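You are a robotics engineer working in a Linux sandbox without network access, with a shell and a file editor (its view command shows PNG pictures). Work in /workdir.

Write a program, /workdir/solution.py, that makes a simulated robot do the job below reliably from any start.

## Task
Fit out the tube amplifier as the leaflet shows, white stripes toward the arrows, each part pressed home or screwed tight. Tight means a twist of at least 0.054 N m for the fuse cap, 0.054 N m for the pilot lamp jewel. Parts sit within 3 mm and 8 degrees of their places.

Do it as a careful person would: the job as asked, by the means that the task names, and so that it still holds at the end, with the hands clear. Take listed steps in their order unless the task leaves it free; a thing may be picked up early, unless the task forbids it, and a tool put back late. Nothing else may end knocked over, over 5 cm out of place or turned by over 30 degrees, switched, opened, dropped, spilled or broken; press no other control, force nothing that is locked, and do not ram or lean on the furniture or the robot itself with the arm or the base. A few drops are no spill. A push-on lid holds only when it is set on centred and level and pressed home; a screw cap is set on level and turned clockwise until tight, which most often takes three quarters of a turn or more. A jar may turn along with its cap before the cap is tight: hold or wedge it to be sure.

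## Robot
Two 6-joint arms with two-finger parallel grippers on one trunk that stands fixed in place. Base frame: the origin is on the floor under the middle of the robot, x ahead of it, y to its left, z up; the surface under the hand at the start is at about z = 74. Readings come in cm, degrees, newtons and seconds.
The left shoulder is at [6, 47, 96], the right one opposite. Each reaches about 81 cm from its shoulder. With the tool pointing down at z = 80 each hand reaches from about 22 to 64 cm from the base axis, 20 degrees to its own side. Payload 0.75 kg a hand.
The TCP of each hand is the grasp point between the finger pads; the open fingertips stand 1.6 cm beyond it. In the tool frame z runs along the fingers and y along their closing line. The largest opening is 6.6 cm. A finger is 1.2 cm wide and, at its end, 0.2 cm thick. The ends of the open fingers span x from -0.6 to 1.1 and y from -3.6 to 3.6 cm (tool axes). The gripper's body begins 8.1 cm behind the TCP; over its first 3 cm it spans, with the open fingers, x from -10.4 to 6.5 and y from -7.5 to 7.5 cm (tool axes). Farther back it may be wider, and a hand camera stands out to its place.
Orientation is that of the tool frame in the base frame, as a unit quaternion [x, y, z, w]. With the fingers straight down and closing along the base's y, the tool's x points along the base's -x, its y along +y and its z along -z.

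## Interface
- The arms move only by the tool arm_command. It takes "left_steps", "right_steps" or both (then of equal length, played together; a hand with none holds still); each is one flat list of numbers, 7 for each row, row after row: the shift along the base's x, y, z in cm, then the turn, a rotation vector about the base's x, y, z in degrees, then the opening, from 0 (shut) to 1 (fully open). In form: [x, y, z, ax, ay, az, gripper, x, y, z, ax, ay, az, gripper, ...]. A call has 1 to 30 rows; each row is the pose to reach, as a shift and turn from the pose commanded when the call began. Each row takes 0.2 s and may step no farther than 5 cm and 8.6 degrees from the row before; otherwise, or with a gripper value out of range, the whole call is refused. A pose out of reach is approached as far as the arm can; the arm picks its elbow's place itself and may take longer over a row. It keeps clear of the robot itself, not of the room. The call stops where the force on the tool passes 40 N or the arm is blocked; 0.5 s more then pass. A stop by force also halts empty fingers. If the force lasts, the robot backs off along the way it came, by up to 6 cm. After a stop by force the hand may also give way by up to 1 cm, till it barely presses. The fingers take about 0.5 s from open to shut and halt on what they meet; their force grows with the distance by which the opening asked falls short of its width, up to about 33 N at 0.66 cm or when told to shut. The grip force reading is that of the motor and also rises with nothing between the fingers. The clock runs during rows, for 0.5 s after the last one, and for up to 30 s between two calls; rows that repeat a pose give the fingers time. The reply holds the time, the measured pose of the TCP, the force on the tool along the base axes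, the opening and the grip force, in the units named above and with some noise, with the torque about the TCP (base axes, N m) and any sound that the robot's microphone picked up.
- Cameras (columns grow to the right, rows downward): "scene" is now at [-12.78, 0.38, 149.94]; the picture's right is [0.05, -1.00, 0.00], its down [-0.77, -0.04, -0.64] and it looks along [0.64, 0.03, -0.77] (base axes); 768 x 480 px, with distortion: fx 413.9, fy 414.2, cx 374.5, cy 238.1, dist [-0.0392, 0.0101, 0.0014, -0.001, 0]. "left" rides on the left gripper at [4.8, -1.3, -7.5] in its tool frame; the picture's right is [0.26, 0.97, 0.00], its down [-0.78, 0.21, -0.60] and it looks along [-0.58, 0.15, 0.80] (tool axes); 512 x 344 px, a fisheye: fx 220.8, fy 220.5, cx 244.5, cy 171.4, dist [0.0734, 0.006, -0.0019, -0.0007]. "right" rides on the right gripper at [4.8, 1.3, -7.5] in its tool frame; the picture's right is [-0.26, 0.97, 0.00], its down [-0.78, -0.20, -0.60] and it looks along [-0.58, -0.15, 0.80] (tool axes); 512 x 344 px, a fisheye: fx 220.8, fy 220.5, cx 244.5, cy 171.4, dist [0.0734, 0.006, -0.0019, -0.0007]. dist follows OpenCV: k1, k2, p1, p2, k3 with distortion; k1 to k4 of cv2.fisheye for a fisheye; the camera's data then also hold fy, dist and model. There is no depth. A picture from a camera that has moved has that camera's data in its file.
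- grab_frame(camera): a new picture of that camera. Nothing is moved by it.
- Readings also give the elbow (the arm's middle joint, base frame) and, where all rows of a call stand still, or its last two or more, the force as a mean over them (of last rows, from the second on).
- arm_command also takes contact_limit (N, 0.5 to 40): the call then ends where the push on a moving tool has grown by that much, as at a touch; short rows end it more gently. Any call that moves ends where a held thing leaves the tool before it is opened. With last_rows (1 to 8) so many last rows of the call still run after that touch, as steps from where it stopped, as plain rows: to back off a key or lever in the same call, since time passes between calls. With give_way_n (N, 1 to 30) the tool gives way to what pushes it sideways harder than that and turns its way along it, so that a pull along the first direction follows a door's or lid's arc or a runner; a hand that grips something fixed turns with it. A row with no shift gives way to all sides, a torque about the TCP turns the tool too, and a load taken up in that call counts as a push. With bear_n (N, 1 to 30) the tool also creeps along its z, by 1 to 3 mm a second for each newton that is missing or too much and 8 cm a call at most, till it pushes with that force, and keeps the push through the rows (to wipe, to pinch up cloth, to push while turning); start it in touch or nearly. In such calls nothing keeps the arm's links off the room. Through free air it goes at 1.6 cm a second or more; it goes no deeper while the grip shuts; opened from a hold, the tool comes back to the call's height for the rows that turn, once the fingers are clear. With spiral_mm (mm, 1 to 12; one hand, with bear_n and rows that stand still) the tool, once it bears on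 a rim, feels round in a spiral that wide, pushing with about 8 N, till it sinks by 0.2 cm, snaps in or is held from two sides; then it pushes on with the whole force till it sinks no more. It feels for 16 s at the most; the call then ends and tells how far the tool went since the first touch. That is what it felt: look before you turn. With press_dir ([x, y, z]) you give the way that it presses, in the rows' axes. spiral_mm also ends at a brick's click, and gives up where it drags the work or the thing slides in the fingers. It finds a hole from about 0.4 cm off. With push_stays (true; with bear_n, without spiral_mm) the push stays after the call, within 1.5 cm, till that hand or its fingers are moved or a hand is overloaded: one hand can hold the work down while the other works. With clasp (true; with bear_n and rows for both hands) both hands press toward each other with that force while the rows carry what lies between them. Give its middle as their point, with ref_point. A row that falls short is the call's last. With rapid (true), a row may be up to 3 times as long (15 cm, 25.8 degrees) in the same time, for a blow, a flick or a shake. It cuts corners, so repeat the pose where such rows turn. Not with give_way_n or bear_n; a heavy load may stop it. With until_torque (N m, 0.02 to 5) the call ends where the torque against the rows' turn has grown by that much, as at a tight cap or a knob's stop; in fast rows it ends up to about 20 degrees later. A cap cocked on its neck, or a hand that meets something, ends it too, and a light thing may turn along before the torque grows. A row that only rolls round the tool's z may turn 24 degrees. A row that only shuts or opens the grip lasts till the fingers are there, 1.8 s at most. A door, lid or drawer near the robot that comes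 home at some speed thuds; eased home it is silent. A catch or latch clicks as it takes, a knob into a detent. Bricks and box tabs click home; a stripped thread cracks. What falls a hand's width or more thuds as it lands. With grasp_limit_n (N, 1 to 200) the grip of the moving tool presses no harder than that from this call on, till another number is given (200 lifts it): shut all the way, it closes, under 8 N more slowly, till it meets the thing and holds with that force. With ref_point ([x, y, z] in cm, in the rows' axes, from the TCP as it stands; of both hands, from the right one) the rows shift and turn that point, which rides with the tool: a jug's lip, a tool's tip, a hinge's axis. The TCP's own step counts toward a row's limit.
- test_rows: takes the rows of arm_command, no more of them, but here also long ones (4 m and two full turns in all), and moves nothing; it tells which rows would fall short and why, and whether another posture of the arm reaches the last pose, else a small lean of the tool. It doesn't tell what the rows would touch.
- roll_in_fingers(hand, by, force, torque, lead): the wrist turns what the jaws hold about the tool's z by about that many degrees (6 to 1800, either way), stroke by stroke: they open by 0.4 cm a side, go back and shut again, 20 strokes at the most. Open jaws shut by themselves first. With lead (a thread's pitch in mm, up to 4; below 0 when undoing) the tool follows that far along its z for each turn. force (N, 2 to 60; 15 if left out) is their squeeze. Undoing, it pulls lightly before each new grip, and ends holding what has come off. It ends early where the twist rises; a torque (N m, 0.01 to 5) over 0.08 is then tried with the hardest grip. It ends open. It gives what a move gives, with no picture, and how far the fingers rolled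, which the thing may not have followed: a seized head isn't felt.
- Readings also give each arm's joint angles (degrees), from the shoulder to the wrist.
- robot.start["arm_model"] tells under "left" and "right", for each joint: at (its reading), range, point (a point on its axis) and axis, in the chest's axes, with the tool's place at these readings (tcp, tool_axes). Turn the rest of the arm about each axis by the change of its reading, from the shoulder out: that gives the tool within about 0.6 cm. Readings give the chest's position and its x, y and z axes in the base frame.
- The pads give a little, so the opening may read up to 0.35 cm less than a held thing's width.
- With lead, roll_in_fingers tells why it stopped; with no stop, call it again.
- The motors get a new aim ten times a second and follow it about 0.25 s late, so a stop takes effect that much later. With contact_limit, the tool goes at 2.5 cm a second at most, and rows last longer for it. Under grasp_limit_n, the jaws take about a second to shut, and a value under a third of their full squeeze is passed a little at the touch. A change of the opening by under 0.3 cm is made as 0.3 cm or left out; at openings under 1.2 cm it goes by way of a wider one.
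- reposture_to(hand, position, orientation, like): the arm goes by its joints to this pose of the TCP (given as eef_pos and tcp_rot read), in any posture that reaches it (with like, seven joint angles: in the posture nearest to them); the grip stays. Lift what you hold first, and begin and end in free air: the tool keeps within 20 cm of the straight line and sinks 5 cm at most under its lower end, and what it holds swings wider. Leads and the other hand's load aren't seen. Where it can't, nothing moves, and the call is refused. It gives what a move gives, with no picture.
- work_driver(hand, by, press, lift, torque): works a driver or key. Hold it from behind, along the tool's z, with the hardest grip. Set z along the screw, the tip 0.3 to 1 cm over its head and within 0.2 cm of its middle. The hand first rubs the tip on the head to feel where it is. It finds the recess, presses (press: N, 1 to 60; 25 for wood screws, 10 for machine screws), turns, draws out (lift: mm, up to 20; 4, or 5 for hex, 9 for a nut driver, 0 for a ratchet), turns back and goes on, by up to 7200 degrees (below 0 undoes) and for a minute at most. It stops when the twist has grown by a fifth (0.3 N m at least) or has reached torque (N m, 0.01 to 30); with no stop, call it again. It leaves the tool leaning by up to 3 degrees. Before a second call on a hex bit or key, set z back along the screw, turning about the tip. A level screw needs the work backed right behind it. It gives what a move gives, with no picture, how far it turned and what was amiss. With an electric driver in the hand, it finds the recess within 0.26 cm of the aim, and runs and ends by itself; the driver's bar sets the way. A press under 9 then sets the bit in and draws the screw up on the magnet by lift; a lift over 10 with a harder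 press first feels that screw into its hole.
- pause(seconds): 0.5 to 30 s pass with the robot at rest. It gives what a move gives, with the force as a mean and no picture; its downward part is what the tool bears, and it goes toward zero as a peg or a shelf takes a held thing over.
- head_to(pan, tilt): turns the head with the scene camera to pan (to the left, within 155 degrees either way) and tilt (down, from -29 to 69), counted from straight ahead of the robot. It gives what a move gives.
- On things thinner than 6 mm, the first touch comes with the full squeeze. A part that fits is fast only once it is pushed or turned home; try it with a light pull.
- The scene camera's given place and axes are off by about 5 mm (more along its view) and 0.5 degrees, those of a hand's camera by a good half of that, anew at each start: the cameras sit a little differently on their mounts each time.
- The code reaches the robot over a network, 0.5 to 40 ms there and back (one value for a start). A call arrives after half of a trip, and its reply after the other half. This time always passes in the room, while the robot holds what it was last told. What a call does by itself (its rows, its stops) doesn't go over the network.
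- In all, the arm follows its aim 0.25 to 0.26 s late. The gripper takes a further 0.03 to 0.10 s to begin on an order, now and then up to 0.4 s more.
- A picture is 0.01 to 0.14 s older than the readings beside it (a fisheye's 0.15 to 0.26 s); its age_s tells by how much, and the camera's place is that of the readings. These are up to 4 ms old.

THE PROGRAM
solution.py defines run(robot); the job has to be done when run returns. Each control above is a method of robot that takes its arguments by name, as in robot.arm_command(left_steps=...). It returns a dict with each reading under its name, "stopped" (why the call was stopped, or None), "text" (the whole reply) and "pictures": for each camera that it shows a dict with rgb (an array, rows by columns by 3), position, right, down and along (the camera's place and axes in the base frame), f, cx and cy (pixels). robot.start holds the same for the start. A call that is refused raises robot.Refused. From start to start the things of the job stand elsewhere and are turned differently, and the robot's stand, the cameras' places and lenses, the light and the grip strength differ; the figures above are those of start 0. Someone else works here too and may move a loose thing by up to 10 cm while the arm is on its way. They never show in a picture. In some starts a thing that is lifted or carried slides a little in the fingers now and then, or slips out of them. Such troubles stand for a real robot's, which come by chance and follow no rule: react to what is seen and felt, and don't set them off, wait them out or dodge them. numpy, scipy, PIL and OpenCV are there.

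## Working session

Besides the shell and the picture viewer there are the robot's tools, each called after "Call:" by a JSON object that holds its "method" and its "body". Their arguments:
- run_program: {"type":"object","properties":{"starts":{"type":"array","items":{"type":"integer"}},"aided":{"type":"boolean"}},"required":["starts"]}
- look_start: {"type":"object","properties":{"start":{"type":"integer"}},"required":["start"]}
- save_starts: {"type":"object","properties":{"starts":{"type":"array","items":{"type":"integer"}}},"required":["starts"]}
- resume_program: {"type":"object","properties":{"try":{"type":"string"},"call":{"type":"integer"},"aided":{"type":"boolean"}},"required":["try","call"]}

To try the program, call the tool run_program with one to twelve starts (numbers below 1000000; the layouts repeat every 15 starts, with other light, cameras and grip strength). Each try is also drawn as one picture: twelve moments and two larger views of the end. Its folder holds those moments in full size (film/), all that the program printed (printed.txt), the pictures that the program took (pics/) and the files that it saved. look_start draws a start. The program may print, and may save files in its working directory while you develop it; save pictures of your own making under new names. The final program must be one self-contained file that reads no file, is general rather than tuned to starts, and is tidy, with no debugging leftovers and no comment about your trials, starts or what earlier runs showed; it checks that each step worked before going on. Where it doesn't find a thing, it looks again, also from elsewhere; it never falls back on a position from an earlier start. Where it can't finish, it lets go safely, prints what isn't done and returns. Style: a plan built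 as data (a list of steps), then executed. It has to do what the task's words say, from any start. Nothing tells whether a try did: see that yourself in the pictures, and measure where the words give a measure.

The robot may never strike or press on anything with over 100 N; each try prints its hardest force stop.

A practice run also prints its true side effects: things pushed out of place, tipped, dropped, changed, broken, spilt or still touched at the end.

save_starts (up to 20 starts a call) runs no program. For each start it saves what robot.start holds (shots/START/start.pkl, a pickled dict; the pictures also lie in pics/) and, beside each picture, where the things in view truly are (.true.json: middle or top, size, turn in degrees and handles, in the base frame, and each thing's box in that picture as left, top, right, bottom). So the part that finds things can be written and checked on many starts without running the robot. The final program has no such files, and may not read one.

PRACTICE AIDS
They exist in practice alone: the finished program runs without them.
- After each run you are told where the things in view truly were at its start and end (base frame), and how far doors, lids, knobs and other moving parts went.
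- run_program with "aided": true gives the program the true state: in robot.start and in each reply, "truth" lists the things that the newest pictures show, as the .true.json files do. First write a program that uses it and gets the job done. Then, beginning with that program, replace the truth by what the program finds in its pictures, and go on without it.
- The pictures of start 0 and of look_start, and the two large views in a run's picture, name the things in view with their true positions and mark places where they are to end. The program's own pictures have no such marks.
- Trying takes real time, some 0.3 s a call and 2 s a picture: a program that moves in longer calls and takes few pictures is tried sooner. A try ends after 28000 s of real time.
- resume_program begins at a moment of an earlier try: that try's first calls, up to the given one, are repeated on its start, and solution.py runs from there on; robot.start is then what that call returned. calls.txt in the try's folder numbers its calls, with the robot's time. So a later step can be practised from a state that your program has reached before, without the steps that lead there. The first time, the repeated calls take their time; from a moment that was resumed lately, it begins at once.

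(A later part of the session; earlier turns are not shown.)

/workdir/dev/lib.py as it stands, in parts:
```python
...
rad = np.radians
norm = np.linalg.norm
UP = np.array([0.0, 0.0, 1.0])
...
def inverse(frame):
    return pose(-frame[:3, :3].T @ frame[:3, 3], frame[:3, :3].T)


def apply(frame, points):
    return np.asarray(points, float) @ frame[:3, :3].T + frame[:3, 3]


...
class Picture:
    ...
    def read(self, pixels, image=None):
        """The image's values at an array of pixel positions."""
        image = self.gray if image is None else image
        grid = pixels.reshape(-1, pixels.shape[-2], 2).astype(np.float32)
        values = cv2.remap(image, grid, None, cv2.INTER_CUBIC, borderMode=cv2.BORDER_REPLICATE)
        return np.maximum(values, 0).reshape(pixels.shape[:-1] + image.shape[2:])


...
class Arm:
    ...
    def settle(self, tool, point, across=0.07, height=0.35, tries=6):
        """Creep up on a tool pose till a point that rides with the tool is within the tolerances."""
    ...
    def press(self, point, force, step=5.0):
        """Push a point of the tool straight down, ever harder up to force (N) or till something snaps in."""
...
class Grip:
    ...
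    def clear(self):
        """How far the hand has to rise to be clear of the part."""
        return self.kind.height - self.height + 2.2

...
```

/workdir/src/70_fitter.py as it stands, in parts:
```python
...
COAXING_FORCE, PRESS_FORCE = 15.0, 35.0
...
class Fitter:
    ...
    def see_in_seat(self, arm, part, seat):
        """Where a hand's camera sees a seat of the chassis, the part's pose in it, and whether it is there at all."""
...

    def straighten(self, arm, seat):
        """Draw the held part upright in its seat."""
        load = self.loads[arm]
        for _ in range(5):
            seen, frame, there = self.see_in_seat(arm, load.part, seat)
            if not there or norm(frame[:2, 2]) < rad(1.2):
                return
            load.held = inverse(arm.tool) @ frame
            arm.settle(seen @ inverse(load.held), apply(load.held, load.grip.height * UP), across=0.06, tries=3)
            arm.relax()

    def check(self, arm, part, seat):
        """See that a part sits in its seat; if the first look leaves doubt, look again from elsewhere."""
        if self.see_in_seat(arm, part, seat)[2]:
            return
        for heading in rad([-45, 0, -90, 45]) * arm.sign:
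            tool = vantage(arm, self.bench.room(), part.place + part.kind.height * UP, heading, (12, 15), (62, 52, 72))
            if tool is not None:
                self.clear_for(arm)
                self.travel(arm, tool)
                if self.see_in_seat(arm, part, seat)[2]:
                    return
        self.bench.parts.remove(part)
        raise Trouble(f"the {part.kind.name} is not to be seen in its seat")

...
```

```bash
cd /workdir && cat src/30_arm.py src/80_plan.py; cat dev/e32.py; cat dev/t62.py; cat dev/go_on.py
```

```text
# ---------------------------------------------------------------- the arms

SHOULDERS = {"left": np.array([6.0, 47.0, 96.0]), "right": np.array([6.0, -47.0, 96.0])}
UPPER_ARM, FOREARM, HAND = np.array([6.0, 0.0, 30.0]), 30.0, 20.0
FULL_OPENING = 6.6
JOINT_LOW = rad([-170, -100, 22, -170, -100, -170])
JOINT_HIGH = rad([170, 68, 170, 170, 120, 170])
JITTER_ONWARD = rad([0.04, 0.08, 0.15, 0.14, 0.14, 0.2])
JITTER_BACK = rad([0.06, 0.25, 0.27, 0.18, 0.18, 0.25])
STIFFNESS = np.array([180.0, 265.0, 330.0, 50.0, 95.0, 20.0])
ERROR_SPREAD = np.r_[rad([1.5, 1, 1, 3, 3, 4]), [0.15] * 3, rad([0.3, 0.3]), [0.45] * 3, rad([0.3] * 3)]
VIEW_NOISE = np.r_[[0.04] * 3, rad([0.08, 0.12, 0.08])]


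def forward(joints):
    """The tool's pose from the shoulder, for waist, shoulder, elbow, roll, pitch and tool roll."""
    upper = rot_z(joints[0]) @ rot_y(joints[1])
    fore = upper @ rot_y(joints[2])
    turn = fore @ rot_z(joints[3]) @ rot_y(joints[4]) @ rot_z(joints[5])
    return pose(upper @ UPPER_ARM + FOREARM * fore[:, 2] + HAND * turn[:, 2], turn)


def backward(tool):
    """The joints for a tool pose from the shoulder, elbow up and wrist bent down; None out of reach."""
    wrist = tool[:3, 3] - HAND * tool[:3, 2]
    span, upper = norm(wrist), norm(UPPER_ARM)
    if not 8 < span < upper + FOREARM:
        return None
    crook = np.arctan2(UPPER_ARM[0], UPPER_ARM[2])
    bend = np.arccos((span ** 2 - upper ** 2 - FOREARM ** 2) / (2 * upper * FOREARM))
    waist = np.arctan2(wrist[1], wrist[0])
    shoulder = (np.arccos(wrist[2] / span) - crook
                - np.arctan2(FOREARM * np.sin(bend), upper + FOREARM * np.cos(bend)))
    rest = (rot_z(waist) @ rot_y(shoulder + bend + crook)).T @ tool[:3, :3]
    return np.array([waist, shoulder, bend + crook, np.arctan2(rest[1, 2], rest[0, 2]),
                     np.arccos(np.clip(rest[2, 2], -1, 1)), np.arctan2(rest[2, 1], -rest[2, 0])])


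def lead(joints, way):
    """How far the aims have to lead joints that move this way (+1, -1, or 0 to rest): sag and friction."""
    upper = rot_y(joints[1])
    fore = upper @ rot_y(joints[2])
    on_elbow = 0.65 * fore[0, 2] + 0.25 * (fore @ rot_z(joints[3]) @ rot_y(joints[4]))[0, 2]
    on_shoulder = on_elbow + (upper @ UPPER_ARM)[0] / FOREARM
    sag = np.array([0, 0.03 + 1.07 * on_shoulder, 0.73 * on_elbow - 0.13, 0, 0.07, 0])
    friction = np.array([0.13, 0.38 + 0.59 * on_shoulder, 0.25 + 0.25 * on_elbow, 0.13, 0.19, 0.15])
    return rad(way * friction - sag)


class Arm:
    """One arm. Its poses are true ones: the readings corrected by what the calibration found.

    errors holds the joints' offsets, the shoulder's shift and tilt, and the camera's shift and turn.
    aim holds the joints that are commanded (only roughly after a stop), way the direction in which each went last.
    """

    def __init__(self, robot, side):
        self.robot, self.side = robot, side
        self.sign = 1 if side == "left" else -1
        self.errors = np.zeros(len(ERROR_SPREAD))
        self.sounds, self.was_stopped = [], False
        self.take(robot.start)
        self.aim, self.way, self.grip = self.joints.copy(), np.zeros(6), FULL_OPENING
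        self.mount = inverse(self.read_pose) @ Picture(robot.start["pictures"][side]).pose

    def take(self, reply):
        """Keep this arm's readings from a reply."""
        self.reply = reply
        self.read_pose = pose(reply[self.side + "_eef_pos"],
                              Rotation.from_quat(reply[self.side + "_tcp_rot"]).as_matrix())
        self.joints = backward(pose(-SHOULDERS[self.side]) @ self.read_pose)
        if self.joints is None:
            self.joints = rad(np.delete(reply[self.side + "_joint angles"], 2))
            self.joints[[0, 3, 5]] *= -self.sign
        self.opening = reply[self.side + "_opening"]
        self.twist = -self.read_pose[:3, 2] @ reply[self.side + "_moment"]
        self.sounds += re.findall(r"heard: (.*)", reply["text"])

    def shoulder(self, errors):
        return pose(SHOULDERS[self.side] + errors[6:9], rot_vec([*errors[9:11], 0]))

    def tool_at(self, joints, errors=None):
        errors = self.errors if errors is None else errors
        return self.shoulder(errors) @ forward(joints + errors[:6])

    def camera_in_tool(self, errors=None):
        return nudged(self.mount, (self.errors if errors is None else errors)[11:])

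    @property
    def tool(self):
        return self.tool_at(self.joints)

    @property
    def elbow(self):
        waist, shoulder = (self.joints + self.errors[:6])[:2]
        return apply(self.shoulder(self.errors), rot_z(waist) @ rot_y(shoulder) @ UPPER_ARM)

    def joints_for(self, tool):
        """The joint readings at which the tool has this pose; None where it can't."""
        joints = backward(inverse(self.shoulder(self.errors)) @ tool)
        if joints is None:
            return None
        joints -= self.errors[:6]
        return joints if np.all((joints > JOINT_LOW) & (joints < JOINT_HIGH)) else None

    def effect(self, point):
        """How a point that rides with the tool shifts and turns with each joint."""
        here = self.tool @ pose(point)
        return np.array([difference(self.tool_at(self.joints + 1e-4 * axis) @ pose(point), here) / 1e-4
                         for axis in np.eye(6)]).T

    def strain(self, point):
        """How far the aims have to lead the joints for a point of the tool to bear down with one newton."""
        return -0.01 * self.effect(point)[2] / STIFFNESS

    def look(self):
        """A new picture of the hand's camera, posed by the arm's model."""
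        picture = Picture(self.robot.grab_frame(camera=self.side)["pictures"][self.side])
        picture.joints, picture.tool, picture.opening = self.joints, self.tool, self.opening
        picture.pose = picture.tool @ self.camera_in_tool()
        picture.hands = [(picture.tool, picture.opening)]
        return picture

    def swing_to(self, joints):
        """Go by the joints through free air. This also pins down which pose is commanded."""
        self.aim, self.way, self.was_stopped = joints + lead(joints, 0), np.zeros(6), False
        tool, like = forward(self.aim), np.degrees(self.aim)
        like[[0, 3, 5]] *= -self.sign
        self.take(self.robot.reposture_to(
            hand=self.side, position=(tool[:3, 3] + SHOULDERS[self.side]).tolist(),
            orientation=Rotation.from_matrix(tool[:3, :3]).as_quat().tolist(), like=np.insert(like, 2, 0).tolist()))

    def send(self, aims, rest=0, grip=None, pace=4.5, **options):
        """Drive through a list of joint aims, then rest for so many rows; False if that is cut short."""
        if grip is not None:
            self.grip = grip
        rows = []
        for start, aim in zip([self.aim, *aims], aims):
            for count in itertools.count(1):
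                between = np.linspace(start, aim, count + 1)
                steps = np.array([difference(forward(b), forward(a)) for a, b in zip(between, between[1:])])
                if norm(steps[:, :3], axis=1).max() < pace and norm(steps[:, 3:], axis=1).max() < rad(8):
                    break
            rows += list(between[1:])
        rows += rows[-1:] * rest
        for first in range(0, len(rows), 30):
            origin, numbers = forward(self.aim), []
            for self.aim in rows[first:first + 30]:
                step = difference(forward(self.aim), origin)
                numbers += [*step[:3], *np.degrees(step[3:]), np.clip(self.grip / FULL_OPENING, 0, 1)]
            self.take(self.robot.arm_command(**{self.side + "_steps": [float(v) for v in numbers]}, **options))
            if self.reply["stopped"]:
                self.aim, self.way, self.was_stopped = self.joints + lead(self.joints, 0), np.zeros(6), True
                return False
        return True

    def open_to(self, opening):
        self.send([self.aim], 3, opening)

    def shut(self, squeeze=200):
        self.send([self.aim], 3, 0, grasp_limit_n=squeeze)

    def relax(self):
        """Command the pose that the arm is in, so that it neither pushes nor creeps."""
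        self.way = np.zeros(6)
        return self.send([self.joints + lead(self.joints, 0)], 1, pace=1.5)

    def line_to(self, *tools, pace=3.0, rest=2, push=0.0):
        """Move the tool in straight lines through these poses, by about pace cm a row, as far as it can reach."""
        path, last = [], self.tool
        for tool in tools:
            step = difference(tool, last)
            count = int(max(norm(step[:3]) / pace, norm(step[3:]) / rad(min(6.5, 6 * pace)))) + 1
            path += [self.joints_for(nudged(last, step * (i + 1) / count)) for i in range(count)]
            last = tool
        return self.follow([joints for joints in path if joints is not None], rest, gently=pace < 1.5, push=push)

    def follow(self, path, rest=2, grip=None, gently=False, push=0.0):
        """Drive the joints along a path, bearing down with push newtons; gently, their slack is taken up first."""
        aims, strain = [], push * self.strain([0, 0, 0])
        for before, joints in zip([self.joints, *path], path):
            if np.any(joints != before):
                self.way = np.clip((joints - before) / rad(0.03), -1, 1)
            if gently and not aims:
                aims += [before + lead(before, 0.8 * self.way) + strain] * 2
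            aims.append(joints + lead(joints, self.way) + strain)
        return self.send(aims, rest, grip)

    def step_toward(self, tool, point, across, height):
        """One step that puts a point of the tool in place while as few joints as can be have to break loose."""
        weights = 1 / np.r_[across, across, height, rad([1.2] * 3)]
        wanted = difference(tool @ pose(point), self.tool @ pose(point)) * weights
        effect = self.effect(point) * weights[:, None]
        best = (np.inf, None)
        for chosen in itertools.product((False, True), repeat=6):
            chosen, change = np.array(chosen), np.zeros(6)
            if chosen.any():
                part = effect[:, chosen]
                change[chosen] = np.linalg.solve(part.T @ part + np.eye(chosen.sum()) / rad(3) ** 2, part.T @ wanted)
                jitter = norm(effect, axis=0) * np.where(change * self.way > 0, JITTER_ONWARD, JITTER_BACK)
                cost = np.sum((effect @ change - wanted) ** 2) + 0.7 * np.sum(jitter[chosen] ** 2)
                best = min(best, (cost, change), key=lambda entry: entry[0])
        change = best[1]
        onward, way = change * self.way >= 0, np.where(change == 0, self.way, np.sign(change))
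        onward &= (change == 0) | (abs(self.way) == 1)
        self.way = way
        return self.send([np.where(onward, self.aim, self.joints + lead(self.joints, way)) + change], 2)

    def settle(self, tool, point, across=0.07, height=0.35, tries=6):
        """Creep up on a tool pose till a point that rides with the tool is within the tolerances."""
        for attempt in range(tries):
            off = apply(self.tool, point) - apply(tool, point)
            if (norm(off[:2]) < across * (1 + 0.15 * attempt) and abs(off[2]) < height
                    and norm(difference(self.tool, tool)[3:]) < rad(1.8)):
                break
            self.step_toward(tool, point, across, height)

    def height_over(self, tool, point):
        return apply(self.tool, point)[2] - apply(tool, point)[2]

    def aside_of(self, tool, point):
        return (apply(self.tool, point) - apply(tool, point)) * [1, 1, 0]

    def lower(self, tool, point, rim=0.0, step=0.35):
        """Lower a point along the plumb line to its place, or till it is stopped; tells how high it is left.

        It is steered closely down to a rim at that height over its place; below, what it meets may guide it.
        """
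        stalls, height = 0, self.height_over(tool, point)
        while height > 0.1 and stalls < 2:
            drop, aside = min(step, height), self.aside_of(tool, point)
            aside *= min(1.0, 0.2 / (norm(aside) + 1e-9)) if height < rim - 0.1 else 0.0
            if not self.step_toward(pose(aside) @ raised(tool, height - drop), point, 0.06, 0.1):
                return self.height_over(tool, point)
            before, height = height, self.height_over(tool, point)
            on_rim = rim > 0 and abs(height - rim) < 0.25 and norm(self.aside_of(tool, point)) > 0.14
            stalls = stalls + 1 + on_rim if before - height < 0.3 * drop else 0
        return height

    @property
    def heard_snap(self):
        return any(word in sound for sound in self.sounds for word in ("snap", "click"))

    def press(self, point, force, step=5.0):
        """Push a point of the tool straight down, ever harder up to force (N) or till something snaps in."""
        upright = self.tool
        weights = 1 / np.r_[[0.05] * 3, rad([0.5] * 3)]
        effect = self.effect(point)
        follow = np.linalg.solve((effect.T * weights ** 2) @ effect + np.eye(6) / rad(4) ** 2, effect.T * weights ** 2)
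        strain = self.strain(point)
        trim = lead(self.joints, np.sign(np.round(-follow[:, 2], 3)))
        for newtons in np.arange(step, force + 0.1, step):
            if self.heard_snap:
                break
            sunk = raised(upright, self.height_over(upright, point))
            change = follow @ difference(sunk @ pose(point), self.tool @ pose(point))
            trim += 0.6 * change * [1, 0, 0, 1, 1, 0]
            if not self.send([self.joints + change + trim + newtons * strain], 2, pace=0.6):
                break
        self.relax()


def calibrate(views, chassis):
    """Fit the arms' errors and the chassis pose to views of the chassis: (arm, joints, fix) each."""
    arms = list(dict.fromkeys(view[0] for view in views))
    size = len(ERROR_SPREAD)
    weights = [np.linalg.cholesky(np.linalg.inv(np.linalg.inv(fix.information) + np.diag(VIEW_NOISE ** 2))).T
               for _, _, fix in views]

    def unpack(values):
        errors = {arm: values[3 + i * size:3 + (i + 1) * size] * ERROR_SPREAD for i, arm in enumerate(arms)}
        return errors, nudged(chassis, [values[0], values[1], 0, 0, 0, rad(1.5) * values[2]])

    def misfit(values):
        errors, frame = unpack(values)
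        mounts = {arm: arm.camera_in_tool(errors[arm]) for arm in arms}
        return np.concatenate([values] + [
            weight @ difference(inverse(frame) @ arm.tool_at(joints, errors[arm]) @ mounts[arm], fix.camera)
            for weight, (arm, joints, fix) in zip(weights, views)])

    start = np.concatenate([np.zeros(3)] + [arm.errors / ERROR_SPREAD for arm in arms])
    errors, frame = unpack(least_squares(misfit, start, loss="soft_l1", f_scale=2.5, ftol=1e-4).x)
    for arm in arms:
        arm.errors = errors[arm]
    return frame


# ---------------------------------------------------------------- the plan
# The leaflet's steps in their order; within a step, the far seats come first.

PLAN = [
    [(POWER, OCTALS[3]), (POWER, OCTALS[2]), (POWER, OCTALS[1]), (POWER, OCTALS[0])],
    [(RECTIFIER, OCTALS[4]), (CAPACITOR, OCTALS[5]), (CAPACITOR, OCTALS[6])],
    [(FUSE, FUSE_HOLDER), (PREAMP, NOVALS[2]), (PREAMP, NOVALS[1]), (PREAMP, NOVALS[0])],
    [(FUSE_CAP, FUSE_HOLDER), (SHIELD, NOVALS[2]), (SHIELD, NOVALS[1]), (SHIELD, NOVALS[0])],
    [(JEWEL, LAMP), (KNOB, SHAFTS[0]), (KNOB, SHAFTS[1]), (KNOB, SHAFTS[2])],
]
TRIES = 5


def execute(fitter, plan):
    """Work through the plan, up to the first step that can't be finished; tells the fittings that are left."""
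    robot, left = fitter.robot, [fitting for step in plan for fitting in step]
    for step in plan:
        for fitting in step:
            for _ in range(TRIES):
                if attempt(robot, fitter.fit, *fitting):
                    left.remove(fitting)
                    break
                if not any(attempt(robot, fitter.recover) for _ in range(2)):
                    return left
        if any(fitting in left for fitting in step):
            break
    return left


def run(robot):
    fitter = Fitter(robot)
    ready = attempt(robot, fitter.set_up) and attempt(robot, fitter.survey)
    left = execute(fitter, PLAN) if ready else [fitting for step in PLAN for fitting in step]
    if ready:
        attempt(robot, fitter.free_hands)
        for arm in fitter.arms:
            attempt(robot, fitter.park, arm)
    for kind, spot in left:
        print(f"Not done: the {kind.name} at {spot[0]:.1f}, {spot[1]:.1f} cm from the middle of the chassis.")
    if not left:
        print("All parts are fitted.")

PLAN=[[(CAPACITOR, OCTALS[5]), (CAPACITOR, OCTALS[6])]]
from logs import *
import sys
for run in sorted(r for r in os.listdir('/workdir/runs') if r[:3] in sys.argv[1:]):
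    log=load(run); T={}
    reps=[r for n,nm,k,r in log if not nm.startswith('note') and r.get('truth')]
    ch=[t for r in reps for t in r['truth'] if 'chassis' in t['name']][-1]
    C=pose([*ch['centre'][:2],PLATE_Z],rot_z(rad(ch['yaw'])))
    out={}
    for r in reps[len(reps)//2:]:
        for t in r['truth']:
            if any(k in t['name'] for k in('capac','power','rectif')):
                l=apply(inverse(C),t['centre']); i=np.argmin([norm(l[:2]-o[:2]) for o in np.array(OCTALS)])
                if norm(l[:2]-OCTALS[i][:2])<1: out[i]=(l[:2]-OCTALS[i][:2],t['tilt'],t['foot_top_z'],t['yaw']-ch['yaw'])
    b=np.mean([out[i][0] for i in out if i<5],0)
    print(run,b,*['| %s tilt %s z %s yaw %.0f'%(out[i][0]-b,*out[i][1:]) for i in (5,6) if i in out])
print([t for t in reps[-1]['truth']][:2]); print([t for r in reps for t in r['truth'] if 'capac' in t['name']][-1])

_execute=execute
def execute(fitter,plan):
    return [f for st in plan for f in _execute(fitter,[st])]
```

```bash
cd /workdir && sed -n 1,110p src/25_parts.py
```

```text
# ---------------------------------------------------------------- the parts
# A part's frame lies at its foot, z along its axis; its stripe faces -y.

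@dataclass(eq=False)
class Kind:
    """A kind of part. Outlines and rings are lists of (radius, height over the foot)."""
    name: str
    hull: list  # its outline
    rings: list  # the circles that show as edges
    solids: list  # the outlines of what is opaque; None if all of it is
    probe: tuple  # log-colour weights, and points on and beside it: (across, away, up) as a camera sees it
    stand: float  # the height of its foot before it is fitted
    grips: tuple  # the heights at which it may be gripped
    rim: float  # the height of its foot over the top plate where it first meets its seat,
    home: float  # and where it is home
    clarity: float  # how well its edges fit in a good picture
    stripe: tuple = None  # radius, lower and upper end
    fastening: str = "snap"
    short: float = 0.0  # how far over home it is set down, to drop or to be screwed the rest of the way
    lean: float = rad(20)  # the lean of the hand that suits it best
    tint: tuple = None  # the colour weights in which its edges show, if not in plain colour
    hole: float = 0.0  # the radius of its hole in the rack, if that shows round it
    rocks: bool = False  # whether it can still be tilted when it is home

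    @property
    def height(self):
        return self.hull[-1][1]

    @property
    def radius(self):
        return max(radius for radius, _ in self.hull)

    def radius_at(self, height):
        radii, heights = np.array(self.hull).T
        return np.interp(height, heights + 1e-6 * np.arange(len(heights)), radii)


def circle(radius, height, count=8):
    angles = 2 * np.pi * np.arange(count) / count
    return [(radius * np.cos(angle), radius * np.sin(angle), height) for angle in angles]


def blob(weights, radius, clear, height):
    return weights, circle(radius, height, 4) + [(0, 0, height)], circle(clear, height)


def column(weights, radius, clear, heights):
    on = [(x, 0, z) for x in (-radius, radius) for z in heights]
    return weights, on, [(x, 0, heights[0]) for x in (-clear, clear)] + [(x, -clear, heights[0] - 1) for x in (-1, 1)]


def disc(radius, height):
    return [(radius, height - 0.03), (radius, height)]


DARK, BLUE, PALE, RED = (-1, 0, 0), (-1, 0, 0.6), (0, 0, 1), (1, -1, 0)
POWER = Kind(
    "power tube", [(1.62, 1.4), (1.62, 3.32), (1.55, 3.32), (1.55, 9.7), (0.94, 10.52), (0, 10.9)],
    [(1.62, 1.4), (1.62, 3.32), (1.26, 4.82), (1.26, 8.94), (1.55, 9.7), (0.94, 10.52)],
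    [[(1.62, 1.4), (1.62, 3.32)], [(0.65, 4.82), (0.65, 8.94)], disc(1.26, 4.82), disc(1.26, 8.94),
     [(1.55, 9.7), (0.94, 10.52), (0, 10.9)]],
    column(DARK, 0.8, 2.5, (2, 3, 9.5)), stand=74.8, grips=(6.5, 8.3), rim=1.57, home=0.2, clarity=0.6,
    stripe=(1.69, 1.7, 3.0))
RECTIFIER = Kind(
    "rectifier", [(1.62, 1.4), (1.62, 3.35), (1.42, 3.35), (2.22, 7.85), (2.1, 8.5), (1.45, 10.2), (1.45, 11.55),
                  (1.05, 12.2), (0, 12.4)],
    [(1.62, 1.4), (1.62, 3.35), (1.2, 5.78), (1.2, 9.8), (1.45, 11.55), (1.05, 12.2)],
    [[(1.62, 1.4), (1.62, 3.35)], [(1.05, 5.78), (1.05, 9.8)], disc(1.2, 9.8),
     [(1.45, 11.55), (1.05, 12.2), (0, 12.4)]],
    column((0, -1, 0), 0.8, 2.6, (2, 3, 8)), stand=74.8, grips=(10.7,), rim=1.57, home=0.2, clarity=0.65,
    stripe=(1.69, 1.7, 3.0))
CAPACITOR = Kind(
    "capacitor", [(1.61, 1.4), (1.61, 3.27), (1.71, 3.27), (1.71, 8.67), (1.31, 8.87), (0, 8.87)],
    [(1.61, 1.4), (1.71, 3.27), (1.31, 8.87)], None,
    column(BLUE, 0.9, 2.6, (2, 5, 8.5)), stand=74.8, grips=(5.8, 7.4), rim=1.57, home=0.2, clarity=0.7,
    stripe=(1.74, 1.7, 7.0), rocks=True)
PREAMP = Kind(
    "preamp tube", [(1.055, 0.7), (1.055, 4.91), (0.82, 5.45), (0, 5.6)],
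    [(1.055, 0.7), (0.86, 2.12), (0.86, 4.09), (1.055, 4.91), (0.82, 5.45)],
    [[(0.45, 2.12), (0.45, 4.09)], disc(0.86, 2.12), disc(0.86, 4.09), [(1.055, 4.91), (0.82, 5.45), (0, 5.6)]],
    column(DARK, 0.3, 1.8, (2, 3, 4)), stand=75.5, grips=(3.6,), rim=1.0, home=0.3, clarity=0.52,
    stripe=(1.09, 0.95, 2.05))
FUSE = Kind(
    "fuse", [(0.3, 0), (0.3, 3.2)], [(0.3, 0), (0.3, 0.6), (0.3, 2.6), (0.3, 3.2)],
    [[(0.3, 0), (0.3, 0.6)], [(0.3, 2.6), (0.3, 3.2)]],
    blob(DARK, 0.1, 1.3, 2.0), stand=74.4, grips=(2.85,), rim=2.1, home=0.0, clarity=0.65, fastening="loose",
    short=0.6, hole=0.39)
FUSE_CAP = Kind(
    "fuse cap", [(1.0, 0), (1.0, 2.3), (0.87, 2.52)], [(1.0, 0), (0.87, 2.52)], None,
    (DARK, circle(0.6, 0.7, 4) + circle(0.6, 2.2, 4), circle(2.3, 1.3)),
    stand=TABLE_Z, grips=(1.8,), rim=2.1, home=1.16, clarity=0.75, fastening="screw", short=0.19, lean=0.0)
SHIELD = Kind(
    "shield", [(1.38, 0), (1.38, 5.8), (1.22, 6.36)], [(1.38, 0), (1.22, 6.36), (0.61, 6.36)], None,
    (PALE, circle(0.9, 6.35), [(0, 0, 6.35)] * 2 + circle(2.1, 6.35)),
    stand=TABLE_Z, grips=(4.6,), rim=5.9, home=0.0, clarity=0.82)
JEWEL = Kind(
    "jewel", [(1.1, 0), (1.1, 0.9), (0.83, 1.1), (0.68, 1.55), (0.29, 1.84), (0, 1.88)], [(0.83, 1.1)], None,
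    blob(RED, 0.35, 1.8, 1.45), stand=TABLE_Z, grips=(0.8,), rim=1.1, home=0.43, clarity=0.5, fastening="screw",
    short=0.17, lean=0.0, tint=(1.5, -1.5, 0))
KNOB = Kind(
    "knob", [(1.56, 0), (1.56, 0.27), (1.18, 0.48), (1.1, 2.04)], [(1.56, 0), (1.56, 0.27), (1.18, 0.48), (1.1, 2.04)],
    None, (PALE, circle(0.6, 2.0), circle(1.8, 2.0)[:5] + circle(3.0, 2.0)[5:]),
    stand=TABLE_Z, grips=(1.45,), rim=1.4, home=0.2, clarity=0.85)
LOOSE_PARTS = {SHIELD: 3, KNOB: 3, FUSE_CAP: 1, JEWEL: 1}
RACK_Z = TABLE_Z + 2.2
RACKS = [((9.0, 8.5), [(POWER, (-6.4, 5.8)), (POWER, (0, 5.8)), (POWER, (6.4, 5.8)), (POWER, (-6.4, -0.2)),
                       (PREAMP, (0, -0.2)), (PREAMP, (6.4, -0.2)), (PREAMP, (6.4, -5.8))]),
         ((9.0, 5.4), [(CAPACITOR, (-6.5, 2.6)), (RECTIFIER, (0.3, 2.6)), (CAPACITOR, (6.5, 2.6)),
                       (FUSE, (-3.1, -3.1))])]
```

```bash
cd /workdir && python3 - <<'E'
p='src/70_fitter.py'
s=open(p).read()
old=s[s.index('    def straighten(self'):s.index('    def check(self')]
new='''    def straighten(self, arm, seat):
        """Draw the held part upright in its seat, and press it down again."""
        load = self.loads[arm]
        for _ in range(5):
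            seen, frame, there = self.see_in_seat(arm, load.part, seat)
            if not there or norm(frame[:2, 2]) < rad(1.2):
                return
            load.held = inverse(arm.tool) @ frame
            middle = apply(load.held, load.grip.height * UP)
            arm.settle(seen @ inverse(load.held), middle, across=0.06, tries=3)
            arm.sounds.clear()
            arm.press(middle, PRESS_FORCE)

'''
open(p,'w').write(s.replace(old,new))
E
./build.sh dev/trace.py dev/go_on.py dev/e32.py; python3 dev/t62.py 037; ls runs | tail -8; cat dev/trace.py; cat dev/t63.py
```

```text
037_start100 nan | [nan nan] tilt 2 z [79.8, 88.9] yaw -2 | [nan nan] tilt 0 z [79.9, 88.8] yaw 1
037_start104 nan | [nan nan] tilt 1 z [79.8, 88.8] yaw 0 | [nan nan] tilt 1 z [79.9, 88.8] yaw -2
037_start88 nan | [nan nan] tilt 2 z [79.8, 88.8] yaw -3 | [nan nan] tilt 0 z [79.9, 88.8] yaw 0
037_start95 nan | [nan nan] tilt 1 z [79.9, 88.8] yaw -1 | [nan nan] tilt 1 z [79.8, 88.8] yaw 1
037_start97 nan | [nan nan] tilt 1 z [79.8, 88.8] yaw 1 | [nan nan] tilt 0 z [79.8, 88.8] yaw -1
037_start98 nan | [nan nan] tilt 1 z [79.8, 88.8] yaw 1 | [nan nan] tilt 1 z [79.8, 88.8] yaw -1
[{'name': 'amplifier chassis', 'centre': [48.9, 0.3, 80.1], 'size': [36.0, 23.0, 12.2], 'yaw': -88.0, 'tilt': 0, 'foot_top_z': [74.0, 86.2]}, {'name': 'power tube', 'centre': [70.0, 39.1, 80.2], 'size': [3.3, 3.3, 10.9], 'yaw': -77.0, 'tilt': 0, 'foot_top_z': [74.8, 85.7]}]
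{'name': 'plug-in capacitor', 'centre': [44.7, -12.1, 84.3], 'size': [3.5, 3.5, 8.9], 'yaw': -89.0, 'tilt': 1, 'foot_top_z': [79.8, 88.8]}
036_start98
036_start99
037_start100
037_start104
037_start88
037_start95
037_start97
037_start98

# ---- development tracing (never part of the final program)
import pickle as _pk, base64 as _b64, copy as _copy
KINDS=(POWER,RECTIFIER,CAPACITOR,PREAMP,FUSE,FUSE_CAP,SHIELD,JEWEL,KNOB)
def kind_named(n): return [k for k in KINDS if k.name==n][0]
TN={POWER:'power',RECTIFIER:'rectif',CAPACITOR:'capac',PREAMP:'preamp',SHIELD:'shield',KNOB:'knob',FUSE:'fuse',FUSE_CAP:'fuse cap',JEWEL:'jewel'}
class _P(_pk.Pickler):
    def persistent_id(s,o):
        if isinstance(o,Kind): return ('kind',o.name)
        if isinstance(o,type) and o.__name__ in('Fitter','Bench','Part','Arm','Load','Grip','Move','Picture'): return ('class',o.__name__)
        if type(o).__name__=='_Rec': return ('robot',0)
def freeze(o):
    import io; f=io.BytesIO(); _P(f,2).dump(o); return f.getvalue()
def thaw(b,robot=None):
    import io; u=_pk.Unpickler(io.BytesIO(b))
    class U(_pk.Unpickler):
        def persistent_load(s,i): return kind_named(i[1]) if i[0]=='kind' else globals()[i[1]] if i[0]=='class' else robot
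    return U(io.BytesIO(b)).load()
F=None
def snap(tag):
    for a in F.arms: a.reply={**a.reply,'pictures':{},'truth':None}
    F.robot.note('snap',(tag,freeze(F)))
import builtins as _bi
_TF=open('trace.txt','w')
def quiet(*a): _bi.print(*a,file=_TF); _TF.flush()
def print(*a,**k): _bi.print(*a,**k); quiet(*a)
def say(*a): quiet('[%d]'%F.robot.n,*a)
def truth_local(kind,near):
    """true foot place in the chassis frame, yaw, tilt"""
    T=F.robot.truth or []; c=[t for t in T if 'chassis' in t['name']]
    if c: F.true_c=pose([*c[0]['centre'][:2],PLATE_Z],rot_z(rad(c[0]['yaw'])))
    if not hasattr(F,'true_c'): return ''
    w=apply(F.true_c,near); ts=[t for t in T if TN[kind] in t['name'] and norm(np.array(t['centre'][:2])-w[:2])<3]
    if not ts: return ''
    t=ts[0]; l=apply(inverse(F.true_c),[*t['centre'][:2],t['foot_top_z'][0]])
    return 'TRUE d %s yaw %.0f tilt %s'%(l-near,np.degrees(wrap(rad(t['yaw'])-yaw_of(F.true_c))),t['tilt'])
def _wrap(cls,name,before=None,after=None):
    old=getattr(cls,name) if cls else globals()[name]
    def new(*a,**k):
        if before: before(*a,**k)
        r=old(*a,**k)
        if after: after(r,*a,**k)
        return r
    new.__name__=name
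    if cls: setattr(cls,name,new)
    else: globals()[name]=new
FITS=[]; FIXES=[]
def _init(r,s,robot):
    global F; F=s
def loc(frame,C=None):
    L=inverse(F.bench.chassis if C is None else C)@frame
    return '%s yaw %.1f tilt %s'%(L[:3,3],np.degrees(yaw_of(L)),np.degrees(L[:2,2]).round(1))
def _fit(s,kind,spot): say('=====',kind.name,spot[:2]); snap(('fit',kind.name,spot))
def _choose(r,s,kind,seat):
    a,m=r; g=m.grip; say('choose',a.side,m.part.place,'cost %.1f h %.1f lean %.0f head %.0f turn %.0f'%(m.cost,g.height,*np.degrees([g.lean,g.heading,m.turn])),'sure %.1f views %d'%(m.part.certainty,len(m.part.viewed)) if kind.stripe else '','TWIST'*m.in_place)
def _locate(r,s,part,pictures,spread,*a):
    if spread==0.3: return
    L=inverse(s.chassis)@part.frame; say(' locate',len(pictures),r,'%.2f'%FITS[-1][1],part.place[:2],truth_local(part.kind,L[:3,3]))
    F.robot.note('locate',(part.kind.name,part.frame,r,FITS[-1][1]))
def _stripe(r,s,frame,p,others,held=False):
    if s in [l.part for l in F.loads.values()]: say('  stripe %.0f turn %.0f sure %.1f'%(np.degrees(wrap(yaw_of(frame@r)-yaw_of(F.bench.chassis))),np.degrees(yaw_of(r)),s.certainty))
    F.robot.note('stripe',(s.kind.name,frame,r,[(o.kind.name,o.frame) for o in others]))
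def _view(r,s,arm,**kw):
    l=s.loads[arm]; W=arm.tool@l.held; L=inverse(r)@W; fs=FITS[s.nfits:]
    say(' view fits',' '.join('%.2f'%f[1] for f in fs),'own'*(len(fs)>2),'moved',W[:3,3]-apply(arm.tool,s.first[:3,3]),'marks',FIXES[-1] and FIXES[-1].marks,'at',loc(W,r),truth_local(l.part.kind,L[:3,3]))
    F.robot.note('view',(l.part.kind.name,W,arm.tool@l.taken,r,FITS[-2][:2],FITS[-1][:2]))
def _lower(r,a,tool,point,*x,**k): say(' lower h %.2f off'%r,(apply(a.tool,point)-apply(tool,point))[:2],'rot',np.degrees(difference(a.tool,tool)[3:]).round(1),'F',a.reply[a.side+'_wrist_force'])
def _press(r,a,point,*x,**k): say(' pressed',loc(a.tool@F.loads[a].held),a.sounds)
def _check(r,s,arm,part,seat):
    W,S,sc=FITS[-1][0],GUESS[-1],FITS[-1][1]
    if arm in s.loads: return say(' rocks fit %.2f'%sc,W[:3,3]-S[:3,3],'tilt',np.degrees(W[:2,2]),'marks',FIXES[-1] and FIXES[-1].marks,truth_local(part.kind,seat[:3,3]))
    say(' END fit %.2f'%sc,W[:3,3]-S[:3,3],'tilt %.1f'%np.degrees(norm(W[:2,2])),'marks',FIXES[-1] and FIXES[-1].marks,truth_local(part.kind,apply(inverse(s.bench.chassis),part.place)))
    F.robot.note('check',(part.kind.name,W,S,sc))
def _took(r,s,arm,part,grip):
    s.first=s.loads[arm].held; say(' took opening %.2f of %.2f'%(arm.opening,grip.width),'pad off',apply(arm.tool,grip.pad)-part.place-grip.height*UP)
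TW=[]
def _line(r,a,*tools,**k):
    if k.get('push')==3:
        l=F.loads[a]; TW.append((a.twist,a.opening,apply(a.tool,l.grip.pad)-apply(tools[-1],l.grip.pad),r))
def _relax(a):
    if TW:
        say('  stroke head %.0f twist %.3f'%(np.degrees(wrap(yaw_of(a.tool)+np.pi)),np.mean([t[0] for t in TW])),[int(t[0]*1000) for t in TW],'open',TW[-1][1],'pad off',TW[-1][2],'' if all(t[3] for t in TW) else 'STOP'); TW.clear()
_wrap(Arm,'relax',_relax)
GUESS=[]; PICS=[None]
_wrap(Fitter,'__init__',None,_init); _wrap(Fitter,'fit',_fit); _wrap(Fitter,'choose',None,_choose); _wrap(Bench,'locate',None,_locate)
_wrap(None,'fit_part',lambda k,g,p,*a,**kw:(GUESS.append(g),PICS.__setitem__(0,p)),lambda r,*a,**k:FITS.append(r)); _wrap(None,'fix_on_chassis',None,lambda r,*a,**k:FIXES.append(r)); _wrap(Part,'sight_stripe',None,_stripe)
_wrap(Fitter,'view_load',lambda s,*a,**k:setattr(s,'nfits',len(FITS)),_view); _wrap(Arm,'lower',None,_lower); _wrap(Arm,'press',None,_press); _wrap(Fitter,'see_in_seat',None,_check)
_wrap(Fitter,'take',None,_took); _wrap(Arm,'line_to',None,_line); _wrap(Fitter,'recover',lambda s:snap(('recover',)))
_wrap(Fitter,'put_back',lambda s,a:say('put back'))
_wrap(Fitter,'survey',None,lambda r,s:say('survey',len(s.bench.parts),s.bench.chassis[:2,3],[(p.kind.name[:6],p.place[:2].round(1).tolist()) for p in s.bench.parts if p.kind in LOOSE_PARTS and not p.fitted]))
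_wrap(Arm,'look',None,lambda r,a:(setattr(r,'n',F.robot.n),F.robot.note('look',(a.side,r.pose,r.hands))))
def resumed(robot):
    global F; F=thaw(_b64.b64decode(min(STATES,key=lambda e:norm(np.array(e[0])-np.r_[robot.start['left_eef_pos'],robot.start['right_eef_pos']]))[1]),robot)
    for a in F.arms: a.take(robot.start)
    return F
def rest_of_plan(f): return [[(k,s) for k,s in st if not any(p.fitted and p.kind is k and norm(apply(inverse(f.bench.chassis),p.place)[:2]-s[:2])<1 for p in f.bench.parts)] for st in PLAN]
from logs import *
import sys,re
exec(open('/workdir/dev/trace.py').read().split('F=None')[0])
rows=[]; ims=[]
for run in sorted(r for r in os.listdir('/workdir/runs') if r[:3] in sys.argv[1:]):
    R=Run(run)
    ch=[t for r in R.replies.values() for t in r.get('truth',[]) if 'chassis' in t['name']][-1]
    TC=pose([*ch['centre'][:2],PLATE_Z],rot_z(rad(ch['yaw'])))
    B=[]
    for n,r in R.notes('check'):
        t=[t for t in R.replies[n].get('truth',[]) if TN[kind_named(r[0])] in t['name']]
        Fi=thaw([x for m,x in R.notes('snap') if m<n][-1][1]); C=Fi.bench.chassis
        near=apply(inverse(C),r[2][:3,3]); 
        t=[x for x in t if norm(apply(inverse(TC),x['centre'])[:2]-near[:2])<1.5]
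        if not t: continue
        t=t[0]; spots=np.array(OCTALS+NOVALS+SHAFTS+[LAMP,FUSE_HOLDER]); spot=spots[np.argmin(norm(spots[:,:2]-near[:2],axis=1))]
        d=apply(inverse(TC),t['centre'])[:2]-spot[:2]
        if r[0] in('power tube','rectifier'): B.append(d)
        d=d-np.mean(B,0); rows.append((r[0],*d,t['tilt']))
        if r[0]=='capacitor':
            p=R.pic(n); S=r[2]; piv=np.array([0,0,-1.4])
            fr=list(np.diag([.04,.04,.1,0,0,0])[:3])+[np.r_[np.cross(a,piv),a] for a in rad(3)*np.eye(3)[:2]]
            W,sc,_=fit_part(CAPACITOR,S,[p],fr,[q for q in Fi.bench.parts if q.fitted])
            e=C[:3,:3].T@(apply(W,[0,0,4.45])-apply(S,[0,0,4.45])); tl_=np.degrees(C[:3,:3].T@W[:3,2])[:2]
            print(run,n,'true',d,t['tilt'],'seen %.2f'%sc,e,tl_,'miss',e[:2]-d)
for k in dict.fromkeys(r[0] for r in rows):
    a=np.array([r[1:] for r in rows if r[0]==k]); print(k,len(a),'mean',a.mean(0),'sd',a.std(0),'max',abs(a).max(0))
numpy/_core/fromnumeric.py:3860: RuntimeWarning: Mean of empty slice.
  return _methods._mean(a, axis=axis, dtype=dtype,
numpy/_core/_methods.py:144: RuntimeWarning: invalid value encountered in scalar divide
  ret = ret.dtype.type(ret / rcount)
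```

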